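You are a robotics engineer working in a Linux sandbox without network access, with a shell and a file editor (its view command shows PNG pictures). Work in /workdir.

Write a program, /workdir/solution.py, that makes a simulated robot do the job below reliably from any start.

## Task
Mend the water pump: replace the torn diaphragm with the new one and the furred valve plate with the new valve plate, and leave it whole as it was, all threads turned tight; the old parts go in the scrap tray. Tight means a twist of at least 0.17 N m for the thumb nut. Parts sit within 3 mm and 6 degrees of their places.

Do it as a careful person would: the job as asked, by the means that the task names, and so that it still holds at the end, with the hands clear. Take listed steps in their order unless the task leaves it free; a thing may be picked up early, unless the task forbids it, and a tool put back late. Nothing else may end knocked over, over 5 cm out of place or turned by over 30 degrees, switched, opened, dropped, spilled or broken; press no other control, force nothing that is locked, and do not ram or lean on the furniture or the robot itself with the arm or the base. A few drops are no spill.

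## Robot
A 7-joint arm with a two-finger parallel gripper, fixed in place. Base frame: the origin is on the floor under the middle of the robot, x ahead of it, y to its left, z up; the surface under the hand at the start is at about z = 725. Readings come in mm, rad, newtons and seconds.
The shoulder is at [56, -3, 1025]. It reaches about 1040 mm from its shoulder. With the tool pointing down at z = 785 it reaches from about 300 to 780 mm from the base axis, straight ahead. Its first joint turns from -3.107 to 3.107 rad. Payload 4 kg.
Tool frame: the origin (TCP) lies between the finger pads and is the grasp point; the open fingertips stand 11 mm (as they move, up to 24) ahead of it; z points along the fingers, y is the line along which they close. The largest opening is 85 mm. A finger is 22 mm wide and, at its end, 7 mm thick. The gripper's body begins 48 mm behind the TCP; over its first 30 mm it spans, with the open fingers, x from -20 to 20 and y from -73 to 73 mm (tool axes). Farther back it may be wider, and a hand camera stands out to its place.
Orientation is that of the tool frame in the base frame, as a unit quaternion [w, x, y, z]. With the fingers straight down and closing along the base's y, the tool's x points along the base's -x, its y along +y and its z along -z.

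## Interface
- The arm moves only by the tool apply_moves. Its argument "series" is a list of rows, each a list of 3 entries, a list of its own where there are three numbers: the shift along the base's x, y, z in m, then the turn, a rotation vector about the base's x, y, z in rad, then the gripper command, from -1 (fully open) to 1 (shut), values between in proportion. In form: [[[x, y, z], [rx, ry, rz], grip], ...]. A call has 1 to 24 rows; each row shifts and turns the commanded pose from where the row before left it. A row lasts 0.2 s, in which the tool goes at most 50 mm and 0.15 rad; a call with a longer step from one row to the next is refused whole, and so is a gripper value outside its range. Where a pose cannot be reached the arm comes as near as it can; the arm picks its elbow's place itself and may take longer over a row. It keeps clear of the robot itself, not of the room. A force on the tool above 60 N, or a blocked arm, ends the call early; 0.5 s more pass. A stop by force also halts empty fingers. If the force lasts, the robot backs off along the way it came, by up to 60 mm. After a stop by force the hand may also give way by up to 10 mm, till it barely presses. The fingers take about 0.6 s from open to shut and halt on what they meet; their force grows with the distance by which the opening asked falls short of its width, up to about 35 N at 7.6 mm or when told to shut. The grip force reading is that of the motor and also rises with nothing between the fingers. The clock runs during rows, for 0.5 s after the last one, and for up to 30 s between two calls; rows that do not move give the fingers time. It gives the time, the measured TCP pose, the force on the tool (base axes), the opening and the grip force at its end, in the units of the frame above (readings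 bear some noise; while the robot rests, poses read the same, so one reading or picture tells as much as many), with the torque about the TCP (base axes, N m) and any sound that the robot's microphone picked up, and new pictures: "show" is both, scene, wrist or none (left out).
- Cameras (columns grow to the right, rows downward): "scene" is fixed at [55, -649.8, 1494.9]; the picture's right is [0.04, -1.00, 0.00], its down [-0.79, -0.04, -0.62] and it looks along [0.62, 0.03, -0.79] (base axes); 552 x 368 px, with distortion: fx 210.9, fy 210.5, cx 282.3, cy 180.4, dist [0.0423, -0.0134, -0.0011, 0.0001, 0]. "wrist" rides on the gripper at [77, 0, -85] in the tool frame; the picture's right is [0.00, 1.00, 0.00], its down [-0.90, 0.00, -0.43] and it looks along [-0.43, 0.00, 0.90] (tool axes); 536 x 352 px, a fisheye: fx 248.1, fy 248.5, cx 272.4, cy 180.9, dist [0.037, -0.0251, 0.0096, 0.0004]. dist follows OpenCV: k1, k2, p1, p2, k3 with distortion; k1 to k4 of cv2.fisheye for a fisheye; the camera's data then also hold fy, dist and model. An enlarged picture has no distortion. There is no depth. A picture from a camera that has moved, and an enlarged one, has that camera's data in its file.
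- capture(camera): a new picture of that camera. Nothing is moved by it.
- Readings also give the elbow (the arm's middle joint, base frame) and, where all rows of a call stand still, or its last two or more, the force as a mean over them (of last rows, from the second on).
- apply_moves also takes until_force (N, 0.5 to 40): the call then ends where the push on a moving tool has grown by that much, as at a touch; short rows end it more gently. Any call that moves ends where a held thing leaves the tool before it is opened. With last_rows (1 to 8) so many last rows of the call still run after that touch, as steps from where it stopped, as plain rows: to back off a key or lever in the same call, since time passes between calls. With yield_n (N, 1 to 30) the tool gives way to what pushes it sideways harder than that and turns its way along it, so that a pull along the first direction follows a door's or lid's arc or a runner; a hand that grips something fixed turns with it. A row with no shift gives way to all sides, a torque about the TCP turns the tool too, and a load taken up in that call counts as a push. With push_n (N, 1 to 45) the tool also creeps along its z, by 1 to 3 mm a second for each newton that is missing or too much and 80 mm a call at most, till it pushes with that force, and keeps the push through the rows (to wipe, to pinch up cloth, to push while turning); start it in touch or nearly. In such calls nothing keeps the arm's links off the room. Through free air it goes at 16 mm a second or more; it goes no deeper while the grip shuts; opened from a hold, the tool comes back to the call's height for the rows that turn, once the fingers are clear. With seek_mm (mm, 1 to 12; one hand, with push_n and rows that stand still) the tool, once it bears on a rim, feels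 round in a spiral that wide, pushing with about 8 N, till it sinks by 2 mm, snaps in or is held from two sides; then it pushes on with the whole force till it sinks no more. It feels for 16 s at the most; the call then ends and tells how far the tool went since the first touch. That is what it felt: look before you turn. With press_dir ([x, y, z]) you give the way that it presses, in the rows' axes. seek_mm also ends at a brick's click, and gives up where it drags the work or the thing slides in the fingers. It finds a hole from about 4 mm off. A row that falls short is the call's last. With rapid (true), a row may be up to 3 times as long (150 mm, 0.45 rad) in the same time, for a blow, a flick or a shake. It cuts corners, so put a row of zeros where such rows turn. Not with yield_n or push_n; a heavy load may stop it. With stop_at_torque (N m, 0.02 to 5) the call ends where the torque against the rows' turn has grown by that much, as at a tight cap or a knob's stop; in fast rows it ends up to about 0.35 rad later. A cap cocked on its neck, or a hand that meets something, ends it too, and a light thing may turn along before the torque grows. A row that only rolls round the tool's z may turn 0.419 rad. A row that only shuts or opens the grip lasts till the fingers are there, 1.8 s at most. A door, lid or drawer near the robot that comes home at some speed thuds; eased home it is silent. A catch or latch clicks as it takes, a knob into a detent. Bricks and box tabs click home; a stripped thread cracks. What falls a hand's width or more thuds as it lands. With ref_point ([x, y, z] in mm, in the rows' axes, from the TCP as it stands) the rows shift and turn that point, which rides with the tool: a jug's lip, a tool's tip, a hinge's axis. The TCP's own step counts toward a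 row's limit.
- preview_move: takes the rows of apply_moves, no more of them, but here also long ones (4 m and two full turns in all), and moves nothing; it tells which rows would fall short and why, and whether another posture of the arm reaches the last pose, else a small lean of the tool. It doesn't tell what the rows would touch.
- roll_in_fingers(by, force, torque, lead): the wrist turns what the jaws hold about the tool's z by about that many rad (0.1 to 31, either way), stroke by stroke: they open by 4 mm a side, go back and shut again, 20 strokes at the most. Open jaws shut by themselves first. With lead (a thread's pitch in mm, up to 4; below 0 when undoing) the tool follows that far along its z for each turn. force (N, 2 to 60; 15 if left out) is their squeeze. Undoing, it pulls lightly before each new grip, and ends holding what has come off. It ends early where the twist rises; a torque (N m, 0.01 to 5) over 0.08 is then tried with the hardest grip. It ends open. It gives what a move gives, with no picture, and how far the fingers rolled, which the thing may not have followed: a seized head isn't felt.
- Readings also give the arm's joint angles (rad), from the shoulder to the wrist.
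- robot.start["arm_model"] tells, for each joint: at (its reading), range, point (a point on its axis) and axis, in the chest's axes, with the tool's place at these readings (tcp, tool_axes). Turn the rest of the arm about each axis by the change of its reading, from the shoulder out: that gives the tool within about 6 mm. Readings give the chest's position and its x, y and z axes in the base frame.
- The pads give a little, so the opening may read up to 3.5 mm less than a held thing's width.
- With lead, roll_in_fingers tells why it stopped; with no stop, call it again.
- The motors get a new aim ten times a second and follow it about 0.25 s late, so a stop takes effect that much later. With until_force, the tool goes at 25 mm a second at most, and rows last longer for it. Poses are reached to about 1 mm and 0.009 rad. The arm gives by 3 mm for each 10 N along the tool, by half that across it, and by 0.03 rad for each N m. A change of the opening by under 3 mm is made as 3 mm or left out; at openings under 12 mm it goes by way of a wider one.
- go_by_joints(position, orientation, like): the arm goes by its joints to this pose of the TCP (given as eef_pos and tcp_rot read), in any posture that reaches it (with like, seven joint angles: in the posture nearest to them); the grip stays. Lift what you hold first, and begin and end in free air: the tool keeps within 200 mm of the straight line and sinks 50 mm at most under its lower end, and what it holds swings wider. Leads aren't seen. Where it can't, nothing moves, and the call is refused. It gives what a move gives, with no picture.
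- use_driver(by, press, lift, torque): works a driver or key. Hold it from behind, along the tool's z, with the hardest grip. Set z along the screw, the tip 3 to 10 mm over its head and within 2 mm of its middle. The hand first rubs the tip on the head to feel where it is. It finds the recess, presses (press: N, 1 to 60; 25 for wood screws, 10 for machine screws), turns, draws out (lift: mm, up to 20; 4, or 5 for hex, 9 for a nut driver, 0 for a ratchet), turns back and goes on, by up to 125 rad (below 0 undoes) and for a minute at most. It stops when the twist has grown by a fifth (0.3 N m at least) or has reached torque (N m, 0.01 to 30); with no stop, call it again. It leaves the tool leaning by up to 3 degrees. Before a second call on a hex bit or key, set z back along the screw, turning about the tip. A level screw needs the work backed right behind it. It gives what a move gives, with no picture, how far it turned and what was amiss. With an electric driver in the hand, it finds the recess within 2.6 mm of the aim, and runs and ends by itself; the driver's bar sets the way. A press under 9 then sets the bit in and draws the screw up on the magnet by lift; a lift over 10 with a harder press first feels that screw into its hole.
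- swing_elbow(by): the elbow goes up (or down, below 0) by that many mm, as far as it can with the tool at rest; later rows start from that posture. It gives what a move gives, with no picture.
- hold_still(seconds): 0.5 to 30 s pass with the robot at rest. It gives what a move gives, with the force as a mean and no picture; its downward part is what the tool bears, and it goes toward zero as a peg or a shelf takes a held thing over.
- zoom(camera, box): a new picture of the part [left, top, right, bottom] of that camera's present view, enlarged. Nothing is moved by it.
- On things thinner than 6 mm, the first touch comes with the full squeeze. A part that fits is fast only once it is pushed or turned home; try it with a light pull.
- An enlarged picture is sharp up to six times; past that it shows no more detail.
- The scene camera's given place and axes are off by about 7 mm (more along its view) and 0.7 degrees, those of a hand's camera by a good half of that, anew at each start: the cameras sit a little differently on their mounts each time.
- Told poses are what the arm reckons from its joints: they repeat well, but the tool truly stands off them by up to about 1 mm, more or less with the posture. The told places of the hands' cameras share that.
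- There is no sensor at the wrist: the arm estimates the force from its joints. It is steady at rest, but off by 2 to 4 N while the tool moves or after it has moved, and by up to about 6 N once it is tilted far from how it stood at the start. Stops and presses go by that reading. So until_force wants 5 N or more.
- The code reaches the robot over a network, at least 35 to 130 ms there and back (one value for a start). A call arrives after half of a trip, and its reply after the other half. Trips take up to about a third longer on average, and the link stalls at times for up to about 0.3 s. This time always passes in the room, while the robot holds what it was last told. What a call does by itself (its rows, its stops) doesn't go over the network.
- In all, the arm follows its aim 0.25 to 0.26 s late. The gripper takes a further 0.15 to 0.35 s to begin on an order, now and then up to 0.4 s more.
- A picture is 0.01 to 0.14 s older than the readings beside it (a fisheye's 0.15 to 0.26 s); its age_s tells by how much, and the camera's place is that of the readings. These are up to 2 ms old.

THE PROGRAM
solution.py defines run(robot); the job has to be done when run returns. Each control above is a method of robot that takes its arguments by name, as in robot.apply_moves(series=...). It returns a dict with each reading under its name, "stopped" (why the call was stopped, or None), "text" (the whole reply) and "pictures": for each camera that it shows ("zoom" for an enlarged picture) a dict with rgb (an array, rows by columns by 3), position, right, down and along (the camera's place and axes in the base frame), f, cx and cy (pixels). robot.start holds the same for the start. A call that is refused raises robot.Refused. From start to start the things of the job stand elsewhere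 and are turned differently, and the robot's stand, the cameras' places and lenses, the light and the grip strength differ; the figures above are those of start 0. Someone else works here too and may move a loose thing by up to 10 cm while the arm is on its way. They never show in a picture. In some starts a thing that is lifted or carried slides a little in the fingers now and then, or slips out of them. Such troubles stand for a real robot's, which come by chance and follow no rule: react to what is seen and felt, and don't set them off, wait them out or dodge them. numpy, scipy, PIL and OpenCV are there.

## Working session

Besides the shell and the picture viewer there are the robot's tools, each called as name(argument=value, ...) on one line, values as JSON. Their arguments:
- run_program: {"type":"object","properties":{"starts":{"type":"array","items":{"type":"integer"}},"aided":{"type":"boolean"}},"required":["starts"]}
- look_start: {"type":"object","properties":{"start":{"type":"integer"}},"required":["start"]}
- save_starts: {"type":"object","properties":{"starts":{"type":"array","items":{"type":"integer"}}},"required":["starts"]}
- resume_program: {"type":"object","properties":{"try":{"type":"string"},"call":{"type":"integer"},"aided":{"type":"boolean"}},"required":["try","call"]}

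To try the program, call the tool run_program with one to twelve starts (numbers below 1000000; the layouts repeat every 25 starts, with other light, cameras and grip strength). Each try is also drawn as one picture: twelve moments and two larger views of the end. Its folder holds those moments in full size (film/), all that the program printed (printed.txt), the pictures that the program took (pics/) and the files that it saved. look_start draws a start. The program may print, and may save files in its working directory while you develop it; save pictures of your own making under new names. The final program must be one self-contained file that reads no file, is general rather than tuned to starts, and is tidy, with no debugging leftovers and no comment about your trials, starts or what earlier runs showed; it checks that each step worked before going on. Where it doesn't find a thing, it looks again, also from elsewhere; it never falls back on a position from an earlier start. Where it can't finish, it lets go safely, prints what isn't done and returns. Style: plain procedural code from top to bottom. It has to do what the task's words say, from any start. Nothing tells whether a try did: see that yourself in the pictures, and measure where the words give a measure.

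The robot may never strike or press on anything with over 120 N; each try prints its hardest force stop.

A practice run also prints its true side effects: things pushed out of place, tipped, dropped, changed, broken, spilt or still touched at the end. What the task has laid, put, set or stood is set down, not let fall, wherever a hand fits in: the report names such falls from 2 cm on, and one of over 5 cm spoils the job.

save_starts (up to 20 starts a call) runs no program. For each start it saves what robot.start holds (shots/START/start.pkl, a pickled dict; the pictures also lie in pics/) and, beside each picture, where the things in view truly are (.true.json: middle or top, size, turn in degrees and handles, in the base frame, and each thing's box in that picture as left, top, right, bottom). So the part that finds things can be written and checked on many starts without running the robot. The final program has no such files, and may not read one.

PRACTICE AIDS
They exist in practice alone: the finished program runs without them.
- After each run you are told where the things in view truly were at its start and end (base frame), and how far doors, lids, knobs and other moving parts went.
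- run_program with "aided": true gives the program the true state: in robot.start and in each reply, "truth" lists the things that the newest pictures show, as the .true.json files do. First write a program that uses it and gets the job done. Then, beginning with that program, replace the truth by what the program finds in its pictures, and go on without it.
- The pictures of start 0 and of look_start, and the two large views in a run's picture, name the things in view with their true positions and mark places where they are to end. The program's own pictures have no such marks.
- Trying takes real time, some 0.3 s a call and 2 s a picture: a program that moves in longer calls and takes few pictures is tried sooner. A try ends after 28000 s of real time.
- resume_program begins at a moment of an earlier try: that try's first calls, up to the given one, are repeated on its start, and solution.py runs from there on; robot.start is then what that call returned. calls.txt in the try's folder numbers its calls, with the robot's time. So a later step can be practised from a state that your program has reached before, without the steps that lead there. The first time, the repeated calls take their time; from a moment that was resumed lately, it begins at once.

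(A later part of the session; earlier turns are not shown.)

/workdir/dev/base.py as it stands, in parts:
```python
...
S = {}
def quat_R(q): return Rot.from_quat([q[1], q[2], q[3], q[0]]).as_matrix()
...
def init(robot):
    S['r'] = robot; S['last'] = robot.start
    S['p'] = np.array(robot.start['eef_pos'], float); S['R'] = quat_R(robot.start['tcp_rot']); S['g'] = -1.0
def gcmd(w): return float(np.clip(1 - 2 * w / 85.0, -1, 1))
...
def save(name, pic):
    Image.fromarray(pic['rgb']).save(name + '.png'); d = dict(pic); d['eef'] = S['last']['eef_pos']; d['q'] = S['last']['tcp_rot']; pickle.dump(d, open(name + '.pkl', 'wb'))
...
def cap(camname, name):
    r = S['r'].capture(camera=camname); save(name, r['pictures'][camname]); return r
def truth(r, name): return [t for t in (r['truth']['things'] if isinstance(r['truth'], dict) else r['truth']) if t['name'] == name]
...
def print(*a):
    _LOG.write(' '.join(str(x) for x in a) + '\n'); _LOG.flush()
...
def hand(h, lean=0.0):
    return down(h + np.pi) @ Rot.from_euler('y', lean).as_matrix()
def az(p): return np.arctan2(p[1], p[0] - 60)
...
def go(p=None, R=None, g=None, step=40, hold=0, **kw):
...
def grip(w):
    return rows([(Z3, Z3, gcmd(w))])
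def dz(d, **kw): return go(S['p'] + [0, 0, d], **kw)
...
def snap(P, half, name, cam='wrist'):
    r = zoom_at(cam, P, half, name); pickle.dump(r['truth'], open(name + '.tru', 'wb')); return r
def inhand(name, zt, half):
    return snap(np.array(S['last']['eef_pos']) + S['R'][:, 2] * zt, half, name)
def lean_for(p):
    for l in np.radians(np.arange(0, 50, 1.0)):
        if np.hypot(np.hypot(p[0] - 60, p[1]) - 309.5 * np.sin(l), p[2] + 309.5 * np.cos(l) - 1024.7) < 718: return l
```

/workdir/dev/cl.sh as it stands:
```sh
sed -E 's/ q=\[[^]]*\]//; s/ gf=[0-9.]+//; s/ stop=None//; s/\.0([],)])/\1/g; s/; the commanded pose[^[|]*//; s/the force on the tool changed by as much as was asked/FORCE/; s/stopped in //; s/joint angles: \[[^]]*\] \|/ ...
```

View /workdir/pics/m1.png

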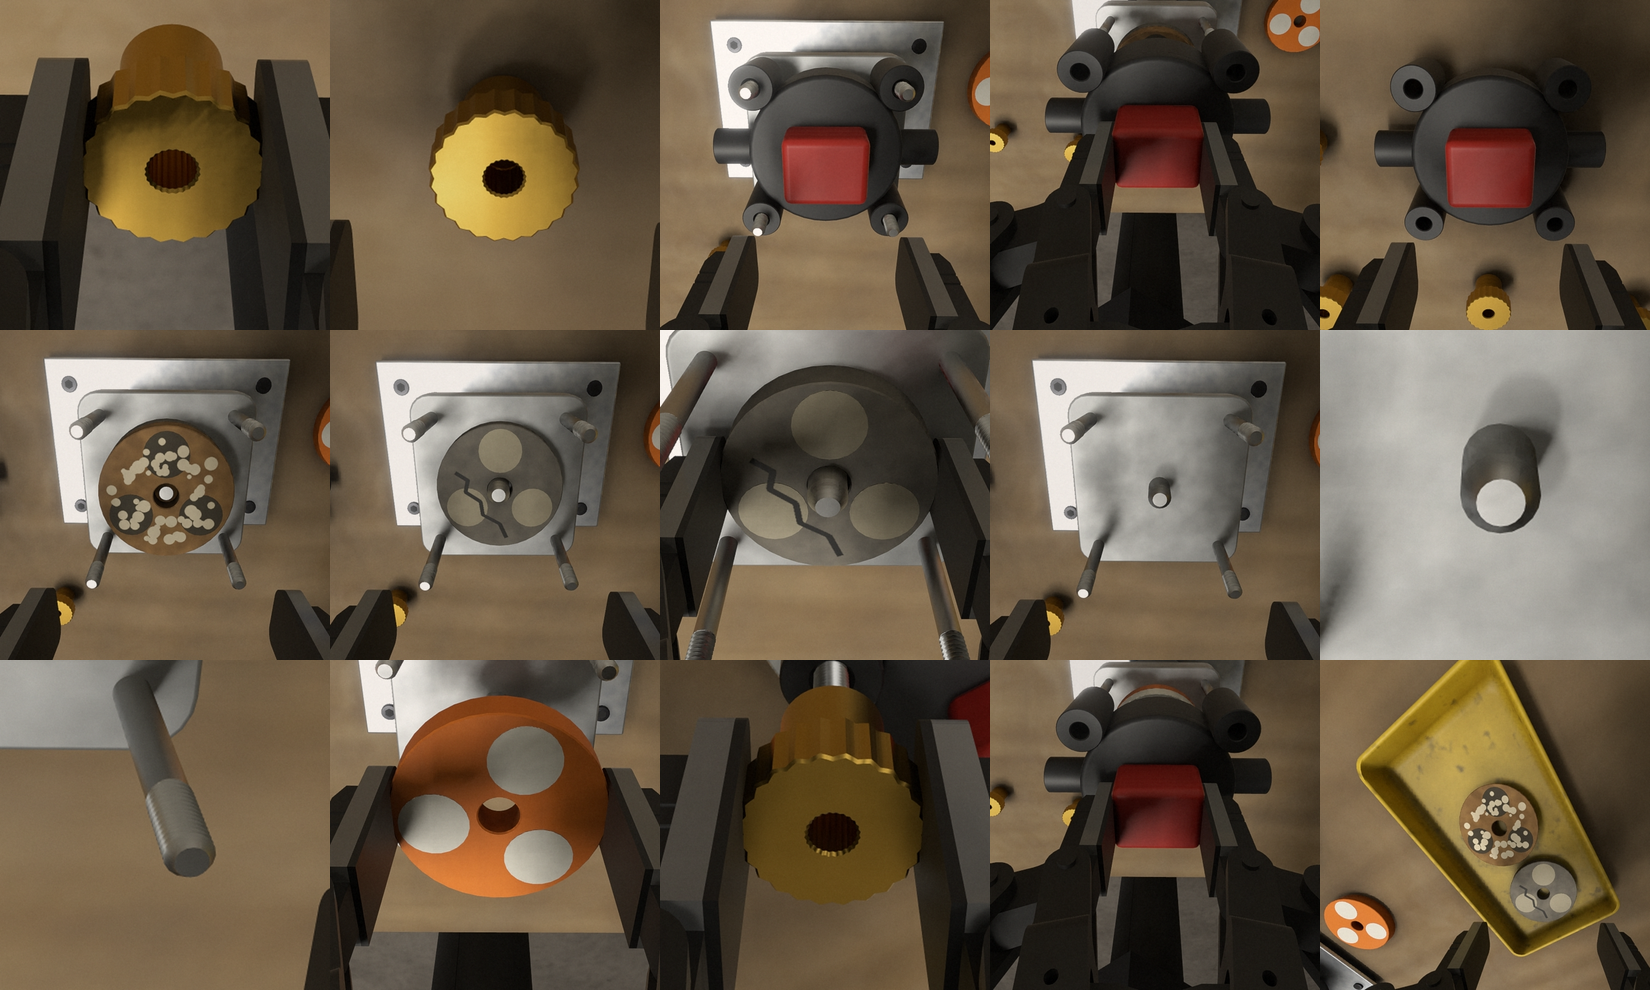

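```bash
cd /workdir; cat runs/007_start4/log.txt | bash dev/cl.sh | grep -v '^    t=' | sed -n '14,23p' | cut -c1-200; echo;  cat runs/007_start2/log.txt | bash dev/cl.sh | grep -B3 -A2 "left the tool" | cut -c1-200; grep -n "roll_in" runs/007_start3/calls.txt; python3 - <<'EOF'
import pickle,glob,numpy as np
from scipy.spatial.transform import Rotation as Rot
for s in [0,2,3,4,5]:
    print(s)
    for n in ['nuth0','nuth1','nuth2','nuth3','headh0','headh1','newh0','newi0','newh1','newi1','headh2','headh3']+[f'nut{a}{k}' for k in range(4) for a in 'gi']:
        d=pickle.load(open(f'runs/007_start{s}/{n}.pkl','rb')); T=pickle.load(open(f'runs/007_start{s}/{n}.tru','rb'))
        q=d['q'];R=Rot.from_quat(q[1:]+q[:1]).as_matrix()
        c=[(np.round(R.T@(np.array(t['centre'])-d['eef'])).astype(int).tolist(),t['tilt']) for t in T if 'centre' in t and np.linalg.norm(np.array(t['centre'])-d['eef'])<40]
        print(n,str(c).replace(' ',''),end='; ')
    print()
T=pickle.load(open(f'runs/007_start2/end.tru','rb'));print([t for t in T if t['name']=='thumb nut' and t['centre'][2]<800])
T=pickle.load(open(f'runs/007_start4/end.tru','rb'));print([t for t in T if (t['name']=='thumb nut' and t['centre'][2]<800) or t['name']=='leaflet'])
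EOF
```

```text
5 t=104.5 p=[215.6,-499.9,884.5] F=[0.7,4.8,3.3] T=[-0.36,0.3,-0.03] w=23.9 j7=1.628 [([216,-499,858],15,0)]
6 t=116.0 p=[215.7,-500,884.7] F=[1.2,0.4,3.8] T=[-0.39,0.32,0.04] w=24.4 j7=1.585 [([216,-498,859],-19,0)]
   up t=117.3 p=[215.5,-500,885] F=[1.5,-1.2,0.2] T=[-0.45,0.32,0.05] w=24.4 j7=1.585 [([216,-498,859],-19,0)]
7 t=129.7 p=[215.5,-499.9,884] F=[2.1,-3.4,2.3] T=[-0.04,0.28,-0.02] w=24.8 j7=1.585 [([216,-498,859],-54,0)]
   up t=130.9 p=[215.5,-499.9,884.5] F=[2.8,-3.7,0] T=[-0.06,0.33,0.05] w=24.8 j7=1.587 [([216,-498,859],-54,0)]
8 t=143.5 p=[215.6,-499.9,884.1] F=[-0.1,-0.2,2.5] T=[0.08,0.01,0.03] w=24.8 j7=1.588 [([216,-498,858],-89,0)]
   up t=144.7 p=[215.9,-499.6,884.6] F=[1.2,-3.4,-1.1] T=[-0.05,0.07,0.07] w=24.8 j7=1.587 [([216,-498,859],-89,0)]
9 t=157.0 p=[215.4,-500.3,884] F=[0.6,-0.8,4.3] T=[-0.13,0.15,0.08] w=24.8 j7=1.573 [([215,-499,858],-123,0)]
   up t=158.2 p=[215.6,-499.8,884] F=[-0.3,-3.3,0.6] T=[-0.1,0.05,0.08] w=24.8 j7=1.569 [([216,-498,859],-123,0)]
carried t=173.5 p=[299.4,-300.2,908.8] F=[0.1,1.4,0] T=[-0.3,0.04,0.1] w=31.6 j7=1.044 []

[([435,-364,750],-135,0)]
   fine 1 [-0.1 -0.1  0. ]
head t=552.1 p=[434.8,-364.1,783.1] F=[0.2,1.4,-0.2] T=[-0.18,0.14,0.22] w=34.1 j7=-0.424
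   ! row 5: the held thing left the tool[ -0.37067043  -0.54000769 -44.7       ]
   fine 4 [-0.2  0.6 -0.1]
[([436,-360,750],-137,0)]
--
1649.5492324829102
[([300,-350,737],-158,0)]
   fine 4 [0.4 0.2 0.1]
   ! row 5: the held thing left the tool[ -0.820382     1.11785669 -36.8       ]
   fine 1 [-0.1  0.1  0.5]
over t=948.2 p=[328.9,-456.2,891.2] F=[0,2.2,1.3] T=[-0.46,0.03,0.13] w=0.0 j7=2.185 []
297:297 717.8 s roll_in_fingers
329:329 844.4 s roll_in_fingers
352:352 967.8 s roll_in_fingers
386:386 1095.6 s roll_in_fingers
0
nuth0 [([0,0,24],0)]; nuth1 [([0,1,25],0)]; nuth2 [([-1,0,24],0)]; nuth3 [([0,0,24],0)]; headh0 [([0,0,33],0)]; headh1 [([0,1,33],0)]; newh0 [([0,0,16],0)]; newi0 [([0,0,16],0)]; newh1 [([-2,0,18],0)]; newi1 [([-1,1,18],0)]; headh2 [([1,0,33],0)]; headh3 [([1,0,33],0)]; nutg0 [([-1,0,23],0)]; nuti0 [([0,0,23],0)]; nutg1 [([0,0,24],0)]; nuti1 [([-1,0,24],0)]; nutg2 [([-1,0,24],0)]; nuti2 [([-1,0,26],0)]; nutg3 [([0,0,24],0)]; nuti3 [([-1,0,24],0)]; 
2
nuth0 [([0,-1,24],0)]; nuth1 [([-1,-1,24],0)]; nuth2 [([-1,-1,24],0)]; nuth3 [([0,0,24],0)]; headh0 [([0,-1,34],0)]; headh1 [([-1,-1,33],0)]; newh0 [([-1,0,16],0)]; newi0 [([-1,-1,16],0)]; newh1 [([1,-1,15],0)]; newi1 [([0,-1,15],0)]; headh2 [([0,0,33],0)]; headh3 []; nutg0 [([1,0,24],1)]; nuti0 [([2,1,24],0)]; nutg1 [([0,-1,24],0)]; nuti1 [([1,0,25],0)]; nutg2 [([0,-1,24],0)]; nuti2 [([0,0,24],1)]; nutg3 [([0,0,24],0)]; nuti3 []; 
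3
nuth0 [([0,0,23],0)]; nuth1 [([0,0,24],0)]; nuth2 [([1,0,23],0)]; nuth3 [([1,0,25],0)]; headh0 [([-1,0,34],0)]; headh1 [([0,0,34],0)]; newh0 [([1,0,17],0)]; newi0 [([0,0,16],0)]; newh1 [([0,0,15],0)]; newi1 [([0,1,14],0)]; headh2 [([0,0,32],0)]; headh3 [([0,0,32],0)]; nutg0 [([1,0,23],1)]; nuti0 [([1,1,24],1)]; nutg1 [([2,0,24],0)]; nuti1 [([0,0,25],0)]; nutg2 [([2,0,23],0)]; nuti2 [([3,0,24],0)]; nutg3 [([1,0,23],0)]; nuti3 [([1,0,25],1)]; 
4
nuth0 []; nuth1 []; nuth2 []; nuth3 []; headh0 [([-1,1,32],0)]; headh1 [([0,1,32],0)]; newh0 [([-1,1,16],0)]; newi0 [([0,1,17],0)]; newh1 [([1,0,14],0)]; newi1 [([0,1,13],0)]; headh2 [([0,1,32],0)]; headh3 [([0,1,31],0)]; nutg0 []; nuti0 [([-2,0,36],0)]; nutg1 []; nuti1 [([-1,1,37],0)]; nutg2 []; nuti2 []; nutg3 []; nuti3 [([0,3,37],0)]; 
5
nuth0 [([0,0,24],0)]; nuth1 [([0,0,23],0)]; nuth2 [([0,0,23],1)]; nuth3 [([0,0,25],0)]; headh0 [([0,0,34],0)]; headh1 [([0,0,33],0)]; newh0 []; newi0 []; newh1 [([-3,0,19],0)]; newi1 [([-2,0,20],0)]; headh2 [([0,0,33],0)]; headh3 [([1,0,34],0)]; nutg0 [([1,-1,23],0)]; nuti0 [([1,-1,23],0)]; nutg1 [([1,0,23],0)]; nuti1 [([0,0,23],0)]; nutg2 [([0,0,23],0)]; nuti2 [([0,0,25],0)]; nutg3 [([-2,0,23],1)]; nuti3 [([-1,0,24],1)]; 
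[{'name': 'thumb nut', 'centre': [377.0, -368.0, 736.0], 'size': [25.0, 25.0, 25.0], 'yaw': 65.0, 'tilt': 76, 'foot_top_z': [716.0, 756.0]}]
[{'name': 'thumb nut', 'centre': [161.0, -730.0, 736.0], 'size': [25.0, 25.0, 25.0], 'yaw': -123.0, 'tilt': 75, 'foot_top_z': [718.0, 754.0]}, {'name': 'leaflet', 'centre': [409.0, -814.0, 858.0], 'size': [420.0, 193.0, 265.0], 'yaw': -132.0, 'tilt': 0, 'foot_top_z': [725.0, 990.0]}]
```

```bash
cd /workdir; cat > dev/e6.py <<'EOF'
def run(robot):
    init(robot); S['scene'] = robot.start['pictures']['scene']; t0 = time.time()
    U = np.array([1, -1, 0]) / 2**.5; V = np.array([1, 1, 0]) / 2**.5; UP = np.array([0, 0, 1.])
    P = np.array(truth(robot.start, 'pump head')[0]['centre']); P = U * round(P @ U / 5) * 5 + V * round(P @ V / 5) * 5
    H = np.radians(-45)
    save('start_scene', robot.start['pictures']['scene']); pickle.dump(robot.start['truth'], open('start_scene.tru', 'wb'))
    snap(P + UP * 850, 90, 'scenepump', 'scene')
    for i, v in enumerate([0, 200, -200]):
        Q = P + v * V - 110 * U; Q = [60, 0, 0] + (Q - [60, 0, 0]) * min(1, 620 / np.linalg.norm(Q - [60, 0, 0]))
        go(Q + UP * 1030, hand(H, 0.2), hold=1); r = cap('wrist', f'survey{i}'); pickle.dump(r['truth'], open(f'survey{i}.tru', 'wb'))
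        r = robot.zoom(camera='wrist', box=[147, 0, 397, 250]); save(f'surveyz{i}', r['pictures']['zoom']); pickle.dump(r['truth'], open(f'surveyz{i}.tru', 'wb'))
    for i, h in enumerate([-2.6, -1.3, 0, 1.3, 2.6]):
        R = hand(az(P) + h); r = go(P + UP * 915 - R[:, 0] * 25 - 5 * U, R, hold=2); snap(P + UP * 860, 62, f'cal{i}')
    go(P + UP * 915, hand(az(P)))
    known = {t['name']: t for t in robot.start['truth']}
    def rel(r, nm):
        t = truth(r, nm)
        if not t: return None
        known[nm] = t[0]
        return np.round(quat_R(r['tcp_rot']).T @ (np.array(t[0]['centre']) - r['eef_pos'])).astype(int).tolist() + [t[0]['tilt']]
    for k in range(14):
        nm = ['new diaphragm', 'new valve plate'][k % 2]
        for attempt in range(3):
            Q = np.array(known[nm]['centre']); Q[2] = 725
            lean = lean_for(Q + UP * 40); d = Q - P
            h = az(Q) if lean or np.hypot(d[0], d[1]) > 190 else np.arctan2(d[1], d[0])
            R = hand(h, lean); o = UP * (1.5 + 11 * np.sin(lean)) - R[:, 2] * 19.3 + R[:, 0] * (8 * np.sin(lean))
            back = np.array([np.cos(az(Q)), np.sin(az(Q)), 0]) * (-30 if lean else 0)
            moved = False
            for z in [160, 100, 60, 40, 25, 12, 0]:
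                r = go(Q + o + UP * z + back * (z > 70), R, g=gcmd(76)); rel(r, nm)
                if np.linalg.norm((np.array(known[nm]['centre']) - Q)[:2]) > 3:
                    print('MOVED', k, nm, 'at height', z, np.array(known[nm]['centre']) - Q, r['clock']); moved = True; go(Q + o + UP * 160 + back); break
                if z == 60 and k < 2: snap(Q + UP * 10, 45, f'newt{k}')
            if not moved: break
        r = grip(0); tg = r['clock']; log = [rel(r, nm)]
        if k < 2: inhand(f'newh{k}', 12, 40)
        step = [30, 10, 45][k % 3]
        for j, tgt in enumerate([Q + o + UP * 30, Q + o + UP * 160 + back, Q + o + UP * 160 + back - 40 * U + 100 * V, Q + o + UP * 160 + back, Q + o + UP * 8]):
            r = go(tgt, step=step); log.append(rel(r, nm))
            if r['stopped'] or r['grip_width'] < 40:
                print('SLIP', k, nm, 'leg', j, 'dt', round(r['clock'] - tg, 1), 'h', np.round(np.array(r['eef_pos']) - Q - o), r['stopped'], r['grip_width'], r.get('sound'), [l for l in r['text'].split('\n') if 'thud' in l or 'sound' in l], np.array(known[nm]['centre']) - Q, known[nm]['tilt']); break
        else:
            if None in log or np.abs(np.array(log) - log[0]).max() >= 2: print('SLIDE', k, nm, str(log).replace(' ', '')); inhand(f'slide{k}', 12, 40)
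            dz(-12, step=2, until_force=6)
        grip(76); r = go(Q + o + UP * 160 + back); rel(r, nm)
    print('done', time.time() - t0)
EOF
cat dev/base.py dev/e6.py > solution.py; python3 -m py_compile solution.py
```

```text
(no output)
```

run_program(starts=[25,26,2,28,29,5,31,32,33,34,35,36], aided=true)

```text
start 25: the program ran to its end; ended at 376 s after 249 calls; force stops 0; side effects: none; picture: runs/008_start25/film.png
truly, at the start (base frame, mm): new diaphragm middle [389.0, -599.0, 730.0], turned -156.0 degrees; new valve plate middle [450.0, -671.0, 731.0], turned -175.0 degrees; pump head middle [470.0, -499.0, 832.0], turned -135.0 degrees; thumb nut middle [470.0, -456.0, 852.0], turned -135.0 degrees; thumb nut middle [513.0, -499.0, 852.0], turned -135.0 degrees; thumb nut middle [428.0, -499.0, 852.0], turned -135.0 degrees; thumb nut middle [470.0, -541.0, 852.0], turned -135.0 degrees; scrap top [258.0, -711.0, 729.0], turned -135.0 degrees; pump motor middle [470.0, -499.0, 788.0], turned -135.0 degrees
truly, at the end (base frame, mm): new diaphragm middle [380.0, -592.0, 730.0], turned -154.0 degrees; new valve plate middle [453.0, -672.0, 731.0], turned -173.0 degrees; pump head middle [470.0, -499.0, 832.0], turned -135.0 degrees; thumb nut middle [470.0, -456.0, 852.0], turned -135.0 degrees; thumb nut middle [513.0, -499.0, 852.0], turned -135.0 degrees; thumb nut middle [428.0, -499.0, 852.0], turned -135.0 degrees; thumb nut middle [470.0, -541.0, 852.0], turned -135.0 degrees; scrap top [258.0, -711.0, 729.0], turned -135.0 degrees; pump motor middle [470.0, -499.0, 788.0], turned -135.0 degrees; leaflet middle [606.0, -813.0, 858.0], turned -139.0 degrees; scrap tray middle [258.0, -711.0, 739.0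], turned -135.0 degrees

start 26: the program ran to its end; ended at 350 s after 249 calls; force stops 0; side effects: none; picture: runs/008_start26/film.png
truly, at the start (base frame, mm): new diaphragm middle [252.0, -616.0, 730.0], turned -115.0 degrees; new valve plate middle [193.0, -519.0, 731.0], turned -74.0 degrees; pump head middle [364.0, -534.0, 832.0], turned -135.0 degrees; thumb nut middle [364.0, -491.0, 852.0], turned -135.0 degrees; thumb nut middle [407.0, -534.0, 852.0], turned -135.0 degrees; thumb nut middle [322.0, -534.0, 852.0], turned -135.0 degrees; thumb nut middle [364.0, -576.0, 852.0], turned -135.0 degrees; scrap top [152.0, -746.0, 729.0], turned -135.0 degrees; pump motor middle [364.0, -534.0, 788.0], turned -135.0 degrees
truly, at the end (base frame, mm): new diaphragm middle [259.0, -625.0, 730.0], turned -116.0 degrees; new valve plate middle [192.0, -537.0, 731.0], turned -75.0 degrees; pump head middle [364.0, -534.0, 832.0], turned -135.0 degrees; thumb nut middle [364.0, -491.0, 852.0], turned -135.0 degrees; thumb nut middle [407.0, -534.0, 852.0], turned -135.0 degrees; thumb nut middle [322.0, -534.0, 852.0], turned -135.0 degrees; thumb nut middle [364.0, -576.0, 852.0], turned -135.0 degrees; scrap top [152.0, -746.0, 729.0], turned -135.0 degrees; pump motor middle [364.0, -534.0, 788.0], turned -135.0 degrees; scrap tray middle [152.0, -746.0, 739.0], turned -135.0 degrees; leaflet middle [512.0, -759.0, 858.0], turned -124.0 degrees

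start 2: the program ran to its end; ended at 369 s after 249 calls; force stops 0; side effects: none; picture: runs/008_start2/film.png
truly, at the start (base frame, mm): new diaphragm middle [216.0, -585.0, 730.0], turned 72.0 degrees; new valve plate middle [177.0, -472.0, 731.0], turned -108.0 degrees; pump head middle [329.0, -499.0, 832.0], turned -135.0 degrees; thumb nut middle [329.0, -456.0, 852.0], turned -135.0 degrees; thumb nut middle [371.0, -499.0, 852.0], turned -135.0 degrees; thumb nut middle [286.0, -499.0, 852.0], turned -135.0 degrees; thumb nut middle [329.0, -541.0, 852.0], turned -135.0 degrees; scrap top [117.0, -711.0, 729.0], turned -135.0 degrees; scrap tray middle [117.0, -711.0, 739.0], turned -135.0 degrees; pump motor middle [329.0, -499.0, 788.0], turned -135.0 degrees
truly, at the end (base frame, mm): new diaphragm middle [224.0, -595.0, 730.0], turned 80.0 degrees; new valve plate middle [179.0, -475.0, 731.0], turned -113.0 degrees; pump head middle [329.0, -499.0, 832.0], turned -135.0 degrees; thumb nut middle [329.0, -456.0, 852.0], turned -135.0 degrees; thumb nut middle [371.0, -499.0, 852.0], turned -135.0 degrees; thumb nut middle [286.0, -499.0, 852.0], turned -135.0 degrees; thumb nut middle [329.0, -541.0, 852.0], turned -135.0 degrees; scrap top [117.0, -711.0, 729.0], turned -135.0 degrees; pump motor middle [329.0, -499.0, 788.0], turned -135.0 degrees; scrap tray middle [117.0, -711.0, 739.0], turned -135.0 degrees; leaflet middle [381.0, -761.0, 858.0], turned -137.0 degrees

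start 28: the program ran to its end; ended at 403 s after 250 calls; force stops 0; side effects: none; picture: runs/008_start28/film.png
truly, at the start (base frame, mm): new diaphragm middle [188.0, -549.0, 730.0], turned 49.0 degrees; new valve plate middle [560.0, -361.0, 731.0], turned 155.0 degrees; pump head middle [435.0, -463.0, 832.0], turned -135.0 degrees; thumb nut middle [435.0, -421.0, 852.0], turned -135.0 degrees; thumb nut middle [477.0, -463.0, 852.0], turned -135.0 degrees; thumb nut middle [392.0, -463.0, 852.0], turned -135.0 degrees; thumb nut middle [435.0, -506.0, 852.0], turned -135.0 degrees; scrap top [330.0, -673.0, 729.0], turned 97.0 degrees
truly, at the end (base frame, mm): new diaphragm middle [187.0, -554.0, 730.0], turned 50.0 degrees; new valve plate middle [566.0, -370.0, 731.0], turned 153.0 degrees; pump head middle [435.0, -463.0, 832.0], turned -135.0 degrees; thumb nut middle [435.0, -421.0, 852.0], turned -135.0 degrees; thumb nut middle [477.0, -463.0, 852.0], turned -135.0 degrees; thumb nut middle [392.0, -463.0, 852.0], turned -135.0 degrees; thumb nut middle [435.0, -506.0, 852.0], turned -135.0 degrees; scrap top [330.0, -673.0, 729.0], turned 97.0 degrees; pump motor middle [435.0, -463.0, 788.0], turned -135.0 degrees; red pipe middle [783.0, -115.0, 763.0], turned -135.0 degrees; pressure gauge middle [827.0, -159.0, 753.0], turned -135.0 degrees; red pipe middle [745.0, -77.0, 763.0], turned -135.0 degrees; leaflet middle [564.0, -757.0, 858.0], turned -135.0 degrees; parts board middle [806.0, -92.0, 735.0], turned -135.0 degrees; scrap tray middle [330.0, -673.0, 739.0], turned 97.0 degrees; blue pipe middle [829.0, -69.0, 763.0], turned -135.0 degrees

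start 29: the program ran to its end; ended at 385 s after 254 calls; force stops 0; side effects: none; picture: runs/008_start29/film.png
truly, at the start (base frame, mm): new diaphragm middle [158.0, -595.0, 730.0], turned -156.0 degrees; new valve plate middle [249.0, -692.0, 731.0], turned 113.0 degrees; pump head middle [258.0, -499.0, 832.0], turned -135.0 degrees; thumb nut middle [258.0, -456.0, 852.0], turned -135.0 degrees; thumb nut middle [301.0, -499.0, 852.0], turned -135.0 degrees; thumb nut middle [216.0, -499.0, 852.0], turned -135.0 degrees; thumb nut middle [258.0, -541.0, 852.0], turned -135.0 degrees; scrap top [46.0, -711.0, 729.0], turned -135.0 degrees; pump motor middle [258.0, -499.0, 788.0], turned -135.0 degrees; red pipe middle [568.0, -112.0, 763.0], turned -135.0 degrees; red pipe middle [606.0, -151.0, 763.0], turned -135.0 degrees; pressure gauge middle [650.0, -194.0, 753.0], turned -135.0 degrees
truly, at the end (base frame, mm): new diaphragm middle [152.0, -588.0, 730.0], turned -154.0 degrees; new valve plate middle [341.0, -676.0, 731.0], turned 113.0 degrees; pump head middle [258.0, -499.0, 832.0], turned -135.0 degrees; thumb nut middle [258.0, -456.0, 852.0], turned -135.0 degrees; thumb nut middle [301.0, -499.0, 852.0], turned -135.0 degrees; thumb nut middle [216.0, -499.0, 852.0], turned -135.0 degrees; thumb nut middle [258.0, -541.0, 852.0], turned -135.0 degrees; scrap top [46.0, -711.0, 729.0], turned -135.0 degrees; leaflet middle [409.0, -814.0, 858.0], turned -132.0 degrees; pump motor middle [258.0, -499.0, 788.0], turned -135.0 degrees; scrap tray middle [46.0, -711.0, 739.0], turned -135.0 degrees

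start 5: the program ran to its end; ended at 372 s after 257 calls; force stops 0; side effects: none; picture: runs/008_start5/film.png
truly, at the start (base frame, mm): new diaphragm middle [274.0, -629.0, 730.0], turned 30.0 degrees; new valve plate middle [429.0, -728.0, 731.0], turned -124.0 degrees; pump head middle [400.0, -569.0, 832.0], turned -135.0 degrees; thumb nut middle [400.0, -527.0, 852.0], turned -135.0 degrees; thumb nut middle [442.0, -569.0, 852.0], turned -135.0 degrees; thumb nut middle [357.0, -569.0, 852.0], turned -135.0 degrees; thumb nut middle [400.0, -612.0, 852.0], turned -135.0 degrees; scrap top [187.0, -781.0, 729.0], turned -135.0 degrees
truly, at the end (base frame, mm): new diaphragm middle [298.0, -686.0, 730.0], turned 34.0 degrees; new valve plate middle [424.0, -738.0, 731.0], turned -125.0 degrees; pump head middle [400.0, -569.0, 832.0], turned -135.0 degrees; thumb nut middle [357.0, -569.0, 852.0], turned -135.0 degrees; thumb nut middle [400.0, -612.0, 852.0], turned -135.0 degrees; scrap top [187.0, -781.0, 729.0], turned -135.0 degrees; pump motor middle [400.0, -569.0, 788.0], turned -135.0 degrees; leaflet middle [560.0, -858.0, 858.0], turned -130.0 degrees; scrap tray middle [187.0, -781.0, 739.0], turned -135.0 degrees

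start 31: the program ran to its end; ended at 371 s after 249 calls; force stops 0; side effects: none; picture: runs/008_start31/film.png
truly, at the start (base frame, mm): new diaphragm middle [154.0, -634.0, 730.0], turned 168.0 degrees; new valve plate middle [183.0, -477.0, 731.0], turned 86.0 degrees; pump head middle [293.0, -534.0, 832.0], turned -135.0 degrees; thumb nut middle [293.0, -491.0, 852.0], turned -135.0 degrees; thumb nut middle [336.0, -534.0, 852.0], turned -135.0 degrees; thumb nut middle [251.0, -534.0, 852.0], turned -135.0 degrees; thumb nut middle [293.0, -576.0, 852.0], turned -135.0 degrees; scrap top [81.0, -746.0, 729.0], turned -135.0 degrees; pump motor middle [293.0, -534.0, 788.0], turned -135.0 degrees; red pipe middle [603.0, -148.0, 763.0], turned -135.0 degrees
truly, at the end (base frame, mm): new diaphragm middle [158.0, -640.0, 730.0], turned 172.0 degrees; new valve plate middle [187.0, -481.0, 731.0], turned 85.0 degrees; pump head middle [293.0, -534.0, 832.0], turned -135.0 degrees; thumb nut middle [293.0, -491.0, 852.0], turned -135.0 degrees; thumb nut middle [336.0, -534.0, 852.0], turned -135.0 degrees; thumb nut middle [251.0, -534.0, 852.0], turned -135.0 degrees; thumb nut middle [293.0, -576.0, 852.0], turned -135.0 degrees; scrap top [81.0, -746.0, 729.0], turned -135.0 degrees; pump motor middle [293.0, -534.0, 788.0], turned -135.0 degrees; scrap tray middle [81.0, -746.0, 739.0], turned -135.0 degrees; leaflet middle [456.0, -764.0, 858.0], turned -123.0 degrees

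start 32: the program ran to its end; ended at 398 s after 257 calls; force stops 0; side effects: none; picture: runs/008_start32/film.png
truly, at the start (base frame, mm): new diaphragm middle [286.0, -329.0, 730.0], turned 104.0 degrees; new valve plate middle [249.0, -522.0, 731.0], turned -60.0 degrees; pump head middle [400.0, -428.0, 832.0], turned -135.0 degrees; thumb nut middle [400.0, -385.0, 852.0], turned -135.0 degrees; thumb nut middle [442.0, -428.0, 852.0], turned -135.0 degrees; thumb nut middle [357.0, -428.0, 852.0], turned -135.0 degrees; thumb nut middle [400.0, -470.0, 852.0], turned -135.0 degrees; scrap top [187.0, -640.0, 729.0], turned -135.0 degrees; pump motor middle [400.0, -428.0, 788.0], turned -135.0 degrees; scrap tray middle [187.0, -640.0, 739.0], turned -135.0 degrees; leaflet middle [500.0, -740.0, 858.0], turned -124.0 degrees
truly, at the end (base frame, mm): new diaphragm middle [288.0, -331.0, 730.0], turned 102.0 degrees; new valve plate middle [292.0, -575.0, 731.0], turned -60.0 degrees; pump head middle [400.0, -428.0, 832.0], turned -135.0 degrees; thumb nut middle [400.0, -385.0, 852.0], turned -135.0 degrees; thumb nut middle [442.0, -428.0, 852.0], turned -135.0 degrees; thumb nut middle [357.0, -428.0, 852.0], turned -135.0 degrees; thumb nut middle [400.0, -470.0, 852.0], turned -135.0 degrees; scrap top [187.0, -640.0, 729.0], turned -135.0 degrees; scrap tray middle [187.0, -640.0, 739.0], turned -135.0 degrees; pump motor middle [400.0, -428.0, 788.0], turned -135.0 degrees; leaflet middle [500.0, -740.0, 858.0], turned -124.0 degrees

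start 33: the program ran to its end; ended at 417 s after 249 calls; force stops 0; side effects: none; picture: runs/008_start33/film.png
truly, at the start (base frame, mm): new diaphragm middle [349.0, -243.0, 730.0], turned 56.0 degrees; new valve plate middle [197.0, -677.0, 731.0], turned 168.0 degrees; pump head middle [329.0, -428.0, 832.0], turned -135.0 degrees; thumb nut middle [329.0, -385.0, 852.0], turned -135.0 degrees; thumb nut middle [371.0, -428.0, 852.0], turned -135.0 degrees; thumb nut middle [286.0, -428.0, 852.0], turned -135.0 degrees; thumb nut middle [329.0, -470.0, 852.0], turned -135.0 degrees; scrap top [110.0, -509.0, 729.0], turned 48.0 degrees; red pipe middle [639.0, -42.0, 763.0], turned -135.0 degrees; red pipe middle [677.0, -80.0, 763.0], turned -135.0 degrees
truly, at the end (base frame, mm): new diaphragm middle [347.0, -243.0, 730.0], turned 57.0 degrees; new valve plate middle [196.0, -682.0, 731.0], turned 169.0 degrees; pump head middle [329.0, -428.0, 832.0], turned -135.0 degrees; thumb nut middle [329.0, -385.0, 852.0], turned -135.0 degrees; thumb nut middle [371.0, -428.0, 852.0], turned -135.0 degrees; thumb nut middle [286.0, -428.0, 852.0], turned -135.0 degrees; thumb nut middle [329.0, -470.0, 852.0], turned -135.0 degrees; scrap top [110.0, -509.0, 729.0], turned 48.0 degrees; leaflet middle [412.0, -758.0, 858.0], turned -139.0 degrees; scrap tray middle [110.0, -509.0, 739.0], turned 48.0 degrees; pump motor middle [329.0, -428.0, 788.0], turned -135.0 degrees

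start 34: the program ran to its end; ended at 363 s after 249 calls; force stops 0; side effects: none; picture: runs/008_start34/film.png
truly, at the start (base frame, mm): new diaphragm middle [243.0, -601.0, 730.0], turned -38.0 degrees; new valve plate middle [102.0, -476.0, 731.0], turned 120.0 degrees; pump head middle [293.0, -463.0, 832.0], turned -135.0 degrees; thumb nut middle [293.0, -421.0, 852.0], turned -135.0 degrees; thumb nut middle [336.0, -463.0, 852.0], turned -135.0 degrees; thumb nut middle [251.0, -463.0, 852.0], turned -135.0 degrees; thumb nut middle [293.0, -506.0, 852.0], turned -135.0 degrees; scrap top [81.0, -675.0, 729.0], turned -135.0 degrees; pump motor middle [293.0, -463.0, 788.0], turned -135.0 degrees
truly, at the end (base frame, mm): new diaphragm middle [241.0, -601.0, 730.0], turned -35.0 degrees; new valve plate middle [103.0, -479.0, 731.0], turned 119.0 degrees; pump head middle [293.0, -463.0, 832.0], turned -135.0 degrees; thumb nut middle [293.0, -421.0, 852.0], turned -135.0 degrees; thumb nut middle [336.0, -463.0, 852.0], turned -135.0 degrees; thumb nut middle [251.0, -463.0, 852.0], turned -135.0 degrees; thumb nut middle [293.0, -506.0, 852.0], turned -135.0 degrees; scrap top [81.0, -675.0, 729.0], turned -135.0 degrees; pump motor middle [293.0, -463.0, 788.0], turned -135.0 degrees; scrap tray middle [81.0, -675.0, 739.0], turned -135.0 degrees; leaflet middle [394.0, -771.0, 858.0], turned -140.0 degrees

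start 35: the program ran to its end; ended at 372 s after 251 calls; force stops 0; side effects: none; picture: runs/008_start35/film.png
truly, at the start (base frame, mm): new diaphragm middle [169.0, -412.0, 730.0], turned -65.0 degrees; new valve plate middle [435.0, -492.0, 731.0], turned 122.0 degrees; pump head middle [364.0, -392.0, 832.0], turned -135.0 degrees; thumb nut middle [364.0, -350.0, 852.0], turned -135.0 degrees; thumb nut middle [407.0, -392.0, 852.0], turned -135.0 degrees; thumb nut middle [322.0, -392.0, 852.0], turned -135.0 degrees; thumb nut middle [364.0, -435.0, 852.0], turned -135.0 degrees; scrap top [152.0, -605.0, 729.0], turned -135.0 degrees; scrap tray middle [152.0, -605.0, 739.0], turned -135.0 degrees
truly, at the end (base frame, mm): new diaphragm middle [171.0, -415.0, 730.0], turned -60.0 degrees; new valve plate middle [443.0, -494.0, 731.0], turned 113.0 degrees; pump head middle [364.0, -392.0, 832.0], turned -135.0 degrees; thumb nut middle [364.0, -350.0, 852.0], turned -135.0 degrees; thumb nut middle [407.0, -392.0, 852.0], turned -135.0 degrees; thumb nut middle [322.0, -392.0, 852.0], turned -135.0 degrees; thumb nut middle [364.0, -435.0, 852.0], turned -135.0 degrees; scrap top [152.0, -605.0, 729.0], turned -135.0 degrees; pump motor middle [364.0, -392.0, 788.0], turned -135.0 degrees; leaflet middle [470.0, -734.0, 858.0], turned -127.0 degrees; scrap tray middle [152.0, -605.0, 739.0], turned -135.0 degrees

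start 36: the program ran to its end; ended at 398 s after 249 calls; force stops 0; side effects: none; picture: runs/008_start36/film.png
truly, at the start (base frame, mm): new diaphragm middle [155.0, -452.0, 730.0], turned -78.0 degrees; new valve plate middle [334.0, -686.0, 731.0], turned 81.0 degrees; pump head middle [329.0, -499.0, 832.0], turned -135.0 degrees; thumb nut middle [329.0, -456.0, 852.0], turned -135.0 degrees; thumb nut middle [371.0, -499.0, 852.0], turned -135.0 degrees; thumb nut middle [286.0, -499.0, 852.0], turned -135.0 degrees; thumb nut middle [329.0, -541.0, 852.0], turned -135.0 degrees; scrap top [117.0, -711.0, 729.0], turned -135.0 degrees; pump motor middle [329.0, -499.0, 788.0], turned -135.0 degrees
truly, at the end (base frame, mm): new diaphragm middle [156.0, -454.0, 730.0], turned -79.0 degrees; new valve plate middle [341.0, -685.0, 731.0], turned 81.0 degrees; pump head middle [329.0, -499.0, 832.0], turned -135.0 degrees; thumb nut middle [329.0, -456.0, 852.0], turned -135.0 degrees; thumb nut middle [371.0, -499.0, 852.0], turned -135.0 degrees; thumb nut middle [286.0, -499.0, 852.0], turned -135.0 degrees; thumb nut middle [329.0, -541.0, 852.0], turned -135.0 degrees; scrap top [117.0, -711.0, 729.0], turned -135.0 degrees; pump motor middle [329.0, -499.0, 788.0], turned -135.0 degrees; leaflet middle [415.0, -848.0, 858.0], turned -136.0 degrees; scrap tray middle [117.0, -711.0, 739.0], turned -135.0 degrees
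```

```bash
cd /workdir; for d in runs/008*; do echo $d; cut -c1-220 $d/log.txt | sed 's/; the commanded pose is now the measured one//'; done
```

```text
runs/008_start2
done 435.9669699668884
runs/008_start25
   ! None [-1.5  1.7  3.6]
done 431.7194380760193
runs/008_start26
done 425.50093722343445
runs/008_start28
SLIDE 7 new valve plate [[-1,0,15,0],[1,0,15,0],[0,0,15,0],[0,0,15,0],[0,0,15,0],[0,0,15,0]]
done 455.1930727958679
runs/008_start29
MOVED 3 new valve plate at height 40 [90. 14.  6.] 111.4
   ! None [-0.60081914  2.56926689  3.04076489]
   ! None [-1.23387368 -0.89388407 -4.25923511]
done 447.42001605033875
runs/008_start31
done 434.6572005748749
runs/008_start32
SLIDE 2 new diaphragm [[0,1,16,0],[0,1,15,0],[1,0,16,0],[0,0,16,0],[0,0,16,0],[0,-1,16,0]]
MOVED 3 new valve plate at height 40 [ 11. -14.   6.] 115.5
MOVED 3 new valve plate at height 160 [ 34. -38.   6.] 119.0
done 441.7762916088104
runs/008_start33
done 467.8741030693054
runs/008_start34
done 442.0797221660614
runs/008_start35
SLIDE 6 new diaphragm [[3,0,16,0],[4,-1,16,0],[5,0,16,0],[4,0,16,0],[4,0,15,0],[4,0,15,0]]
   ! None [-0.5  3.9 -1. ]
SLIDE 11 new valve plate [[4,-1,15,0],[4,0,20,1],[3,0,21,1],[4,0,20,1],[3,0,20,1],[3,-1,20,1]]
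done 470.4973042011261
runs/008_start36
   ! None [ 2.16629214 -1.81706719  4.45396017]
   ! None [-0.80599315  0.92303393 -4.24603983]
   ! None [ 1.07020699 -1.81549383  4.95396017]
   ! None [-0.68314773  0.87240503 -4.64603983]
   ! None [-0.62796508  0.78524747  5.05396017]
   ! None [-0.72578859  1.19566657 -3.84603983]
   ! None [1.07203492 0.58524747 4.25396017]
   ! None [-0.12578859 -0.30433343 -4.24603983]
   ! None [-0.32568018  1.78618008  4.35396017]
done 440.9127221107483
runs/008_start5
MOVED 0 new diaphragm at height 40 [ 13. -24.   5.] 38.5
MOVED 0 new diaphragm at height 160 [ 14. -26.   5.] 40.8
   ! None [-0.5340275   2.01412728 -4.09147368]
   ! None [ 0.32742221 -1.10803081  4.12228481]
   ! None [-1.56771933  1.52830226 -4.48188122]
   ! None [ 0.72553618 -1.80898612  5.12228481]
   ! None [ 0.27396102  1.42461359 -4.27771519]
   ! None [ 0.32365375 -1.90993831  3.52228481]
   ! None [-0.01174734  1.36388244 -4.08188122]
   ! None [-2.50369345 -1.10733693  4.16588861]
done 435.2442636489868
```

```bash
mkdir -p /workdir/src; cd /workdir; cat > dev/v0.py <<'EOF'
import numpy as np, cv2, pickle, glob
from scipy.spatial.transform import Rotation
from scipy.optimize import least_squares
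from scipy.ndimage import map_coordinates
UP = np.array([0., 0., 1.])
U = np.array([1, -1, 0]) / 2**.5; V = np.array([1, 1, 0]) / 2**.5
def turn(v): return Rotation.from_rotvec(v).as_matrix()
def load(run, n, fix=np.zeros(6)):
    d = pickle.load(open(f'{run}/{n}.pkl', 'rb'))
    A = np.array([d['right'], d['down'], d['along']]); u, _, vt = np.linalg.svd(A); A = u @ vt
    d['A0'] = A; d['p0'] = d['position']; setfix(d, fix)
    try: d['truth'] = pickle.load(open(f'{run}/{n}.tru', 'rb'))
    except OSError: pass
    return d
def setfix(d, fix):
    d['eye'] = d['p0'] + fix[:3] @ d['A0']; d['axes'] = turn(fix[3:]).T @ d['A0']
def project(c, P):
    X = (P - c['eye']) @ c['axes'].T
    return np.stack([c['cx'] + c['f'] * X[..., 0] / X[..., 2], c['cy'] + c['f'] * X[..., 1] / X[..., 2]], -1)
def pumpxy(run):
    f = f'{run}/cal0.tru'; P = np.array([t for t in pickle.load(open(f, 'rb')) if t['name'] == 'pump head'][0]['centre'])
    return U * round(P @ U / 5) * 5 + V * round(P @ V / 5) * 5
def ortho(c, C, half, res, yaw=0):
    g = np.arange(-half, half + res / 2, res); X, Y = np.meshgrid(g, g)
    P = np.stack([X, Y, 0 * X], -1) @ turn(UP * yaw).T + C
    uv = project(c, P).astype(np.float32)
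    return cv2.remap(c['rgb'], uv[..., 0], uv[..., 1], cv2.INTER_LINEAR)
def hole(c, C, r=3.5):
    res = .15; im = np.log(ortho(c, C, 24, res).astype(np.float32).mean(2) + 15)
    g = np.arange(-11, 11 + res / 2, res); R = np.hypot(*np.meshgrid(g, g)); T = ((R > r) & (R < r + 3)).astype(np.float32); T /= T.sum(); T2 = ((R < r) & (R > r - 1.5)).astype(np.float32); T -= T2 / T2.sum()
    s = cv2.filter2D(im, -1, T); n = im.shape[0] // 2; k = int(9 / res); s = s[n - k:n + k + 1, n - k:n + k + 1]; j, i = np.unravel_index(s.argmax(), s.shape)
    c0 = np.array([i - k, j - k]) * res; im = cv2.GaussianBlur(ortho(c, C, 24, res).astype(np.float32).mean(2), (0, 0), 1.2)
    a = np.linspace(0, 2 * np.pi, 72, endpoint=False); N = np.stack([np.cos(a), np.sin(a)], -1); rr = r + np.arange(-.8, .8, .02)
    Q = (c0 + N[:, None] * rr[None, :, None]) / res + n; pr = map_coordinates(im, [Q[..., 1], Q[..., 0]], order=3); E = c0 + N * rr[np.gradient(pr, axis=1).argmax(1)][:, None]
    f = least_squares(lambda x: np.linalg.norm(E - x[:2], axis=1) - x[2], [*c0, r], loss='cauchy', f_scale=.15).x
    return C + [f[0], f[1], 0], f[2]
def calib(run, verbose=False):
    P = pumpxy(run); N = np.array([P + 30 * (a * U + b * V) + 865 * UP for a, b in [(-1, -1), (1, 1), (1, -1), (-1, 1)]])
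    cs = [load(run, f'cal{i}') for i in range(5)]; obs = []; rs = []
    for c in cs:
        for k in range(4):
            uv = project(c, N[k]); h, w = c['rgb'].shape[:2]
            if min(uv[0], uv[1], w - uv[0], h - uv[1]) < 35: continue
            Q, r = hole(c, N[k]); obs.append((c, k, project(c, Q))); rs.append(r)
    def f(x):
        for c in cs: setfix(c, x[:6])
        M = (N - P) @ turn(UP * x[8]).T + P + [x[6], x[7], 0]
        return np.concatenate([(project(c, M[k]) - uv) / c['f'] * 140 for c, k, uv in obs] + [x[3:6] * 10])
    s = least_squares(f, np.zeros(9), loss='soft_l1', f_scale=.3, x_scale=[1, 1, 1, .01, .01, .01, 1, 1, .01]); s = least_squares(f, s.x, loss='cauchy', f_scale=.3, x_scale=[1, 1, 1, .01, .01, .01, 1, 1, .01])
    if verbose: print(run[5:], len(obs), 'dt', s.x[:3].round(1), 'dr', np.degrees(s.x[3:6]).round(2), 'pump', s.x[6:8].round(2), np.degrees(s.x[8]).round(2), 'res', np.percentile(np.abs(s.fun), [50, 90, 100]).round(2), 'r', np.median(rs).round(2))
    return s.x
if __name__ == '__main__':
    out = {run: calib(run, True) for run in sorted(glob.glob('runs/00[78]*'))}
    pickle.dump(out, open('dev/fix.pkl', 'wb'))
EOF
python3 dev/v0.py
```

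```text
007_start0 20 dt [0.1 0.8 5.8] dr [-0.01 -0.4   0.16] pump [ 0.02 -0.3 ] -0.87 res [0.06 0.18 0.25] r 3.62
007_start2 20 dt [4.1 1.6 1.4] dr [-0.17  0.13  0.27] pump [-0.35 -0.25] 0.05 res [0.14 0.33 0.67] r 3.3
007_start3 20 dt [-3.4  1.5 -2.7] dr [ 0.03  0.45 -0.03] pump [-0.24  0.34] 0.71 res [0.13 0.25 0.32] r 3.23
007_start4 20 dt [ 1.4 -1.3 -7.6] dr [-0.37 -0.59  0.12] pump [0.3  0.73] 0.23 res [0.13 0.59 1.01] r 3.16
007_start5 20 dt [-0.7 -1.8  2. ] dr [-0.08 -0.1  -0.03] pump [0.04 0.25] -0.3 res [0.12 0.39 0.77] r 3.41
008_start2 20 dt [4.3 1.3 1.4] dr [-0.28  0.03  0.38] pump [-0.18 -0.38] -0.1 res [0.09 0.24 0.35] r 3.34
008_start25 20 dt [-0.2  1.8 -0.8] dr [0.22 0.09 0.29] pump [-0.35  0.19] -0.23 res [0.09 0.18 0.34] r 3.44
008_start26 20 dt [-3.7  3.4 -4.6] dr [-0.03  0.25  0.13] pump [0.21 0.08] 0.16 res [0.07 0.16 0.28] r 3.25
008_start28 20 dt [ 0.9  0.9 -1.2] dr [ 0.13  0.37 -0.14] pump [1.05 0.47] 0.23 res [0.1  0.23 0.37] r 3.38
008_start29 20 dt [-2.   4.  -4.9] dr [-0.23  0.2   0.23] pump [0.23 0.2 ] -0.25 res [0.07 0.25 0.38] r 3.26
008_start31 20 dt [ 1.8 -1.6 -7.5] dr [0.18 0.31 0.22] pump [-0.55 -0.27] -0.05 res [0.08 0.18 0.28] r 3.37
008_start32 20 dt [-1.  -0.5 -3.4] dr [ 0.31 -0.37 -0.2 ] pump [ 0.25 -0.33] -0.09 res [0.07 0.21 0.28] r 3.41
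008_start33 20 dt [1.9 1.4 3.1] dr [-0.09  0.01 -0.14] pump [0.06 0.09] 0.02 res [0.06 0.14 0.22] r 3.49
008_start34 20 dt [-1.5 -2.2 -6.2] dr [-0.    0.25 -0.22] pump [0.47 0.36] 0.35 res [0.08 0.21 0.36] r 3.26
008_start35 20 dt [-3.7 -3.  -1.6] dr [0.42 0.21 0.09] pump [ 0.04 -0.2 ] 0.38 res [0.08 0.22 0.32] r 3.49
008_start36 20 dt [ 1.  -3.2  1.1] dr [-0.1   0.06 -0.07] pump [-0.19  0.11] -0.54 res [0.08 0.2  0.38] r 3.47
008_start5 20 dt [-1.3 -2.3  2.1] dr [-0.16  0.12  0.03] pump [-0.15 -0.02] -0.44 res [0.07 0.23 0.49] r 3.52
```

```bash
cd /workdir; cat > dev/v1.py <<'EOF'
from v0 import *
from PIL import Image
FX = pickle.load(open('dev/fix.pkl', 'rb')); run = 'runs/007_start5'; x = FX[run]; P = pumpxy(run) + [x[6], x[7], 0]; yaw = np.radians(-135) + x[8]
def tile(n, C, half, grid):
    c = load(run, n, x[:6]); res = half * 2 / 540; im = ortho(c, C, half, res, yaw)[:540, :540].copy(); im = (255 * (im / 255.) ** .7).astype(np.uint8)
    o = im.copy()
    for g in np.arange(-(half // grid) * grid, half, grid):
        k = int(round((g + half) / res)); cv2.line(o, (k, 0), (k, 540), (0, 255, 255), 1); cv2.line(o, (0, k), (540, k), (0, 255, 255), 1)
    im = cv2.addWeighted(im, .78, o, .22, 0); cv2.putText(im, f'{n} z={C[2]} grid {grid}', (5, 15), 0, .5, (255, 255, 0)); return im
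def th(n, name): return np.array([t for t in load(run, n)['truth'] if t['name'] == name][0]['centre']) * [1, 1, 0]
T = [tile('bare', P + UP * 731, 90, 10), tile('bare', P + UP * 807, 50, 10), tile('bare', P + UP * 851, 50, 10), tile('headt', th('headt', 'pump head') + UP * 775, 30, 2), tile('headt', th('headt', 'pump head') + UP * 758, 55, 5), tile('open0', P + UP * 829, 35, 5)]
Image.fromarray(np.vstack([np.hstack(T[:3]), np.hstack(T[3:])])).save('pics/m1.png')
EOF
python3 dev/v1.py
```

```text
(no output)
```

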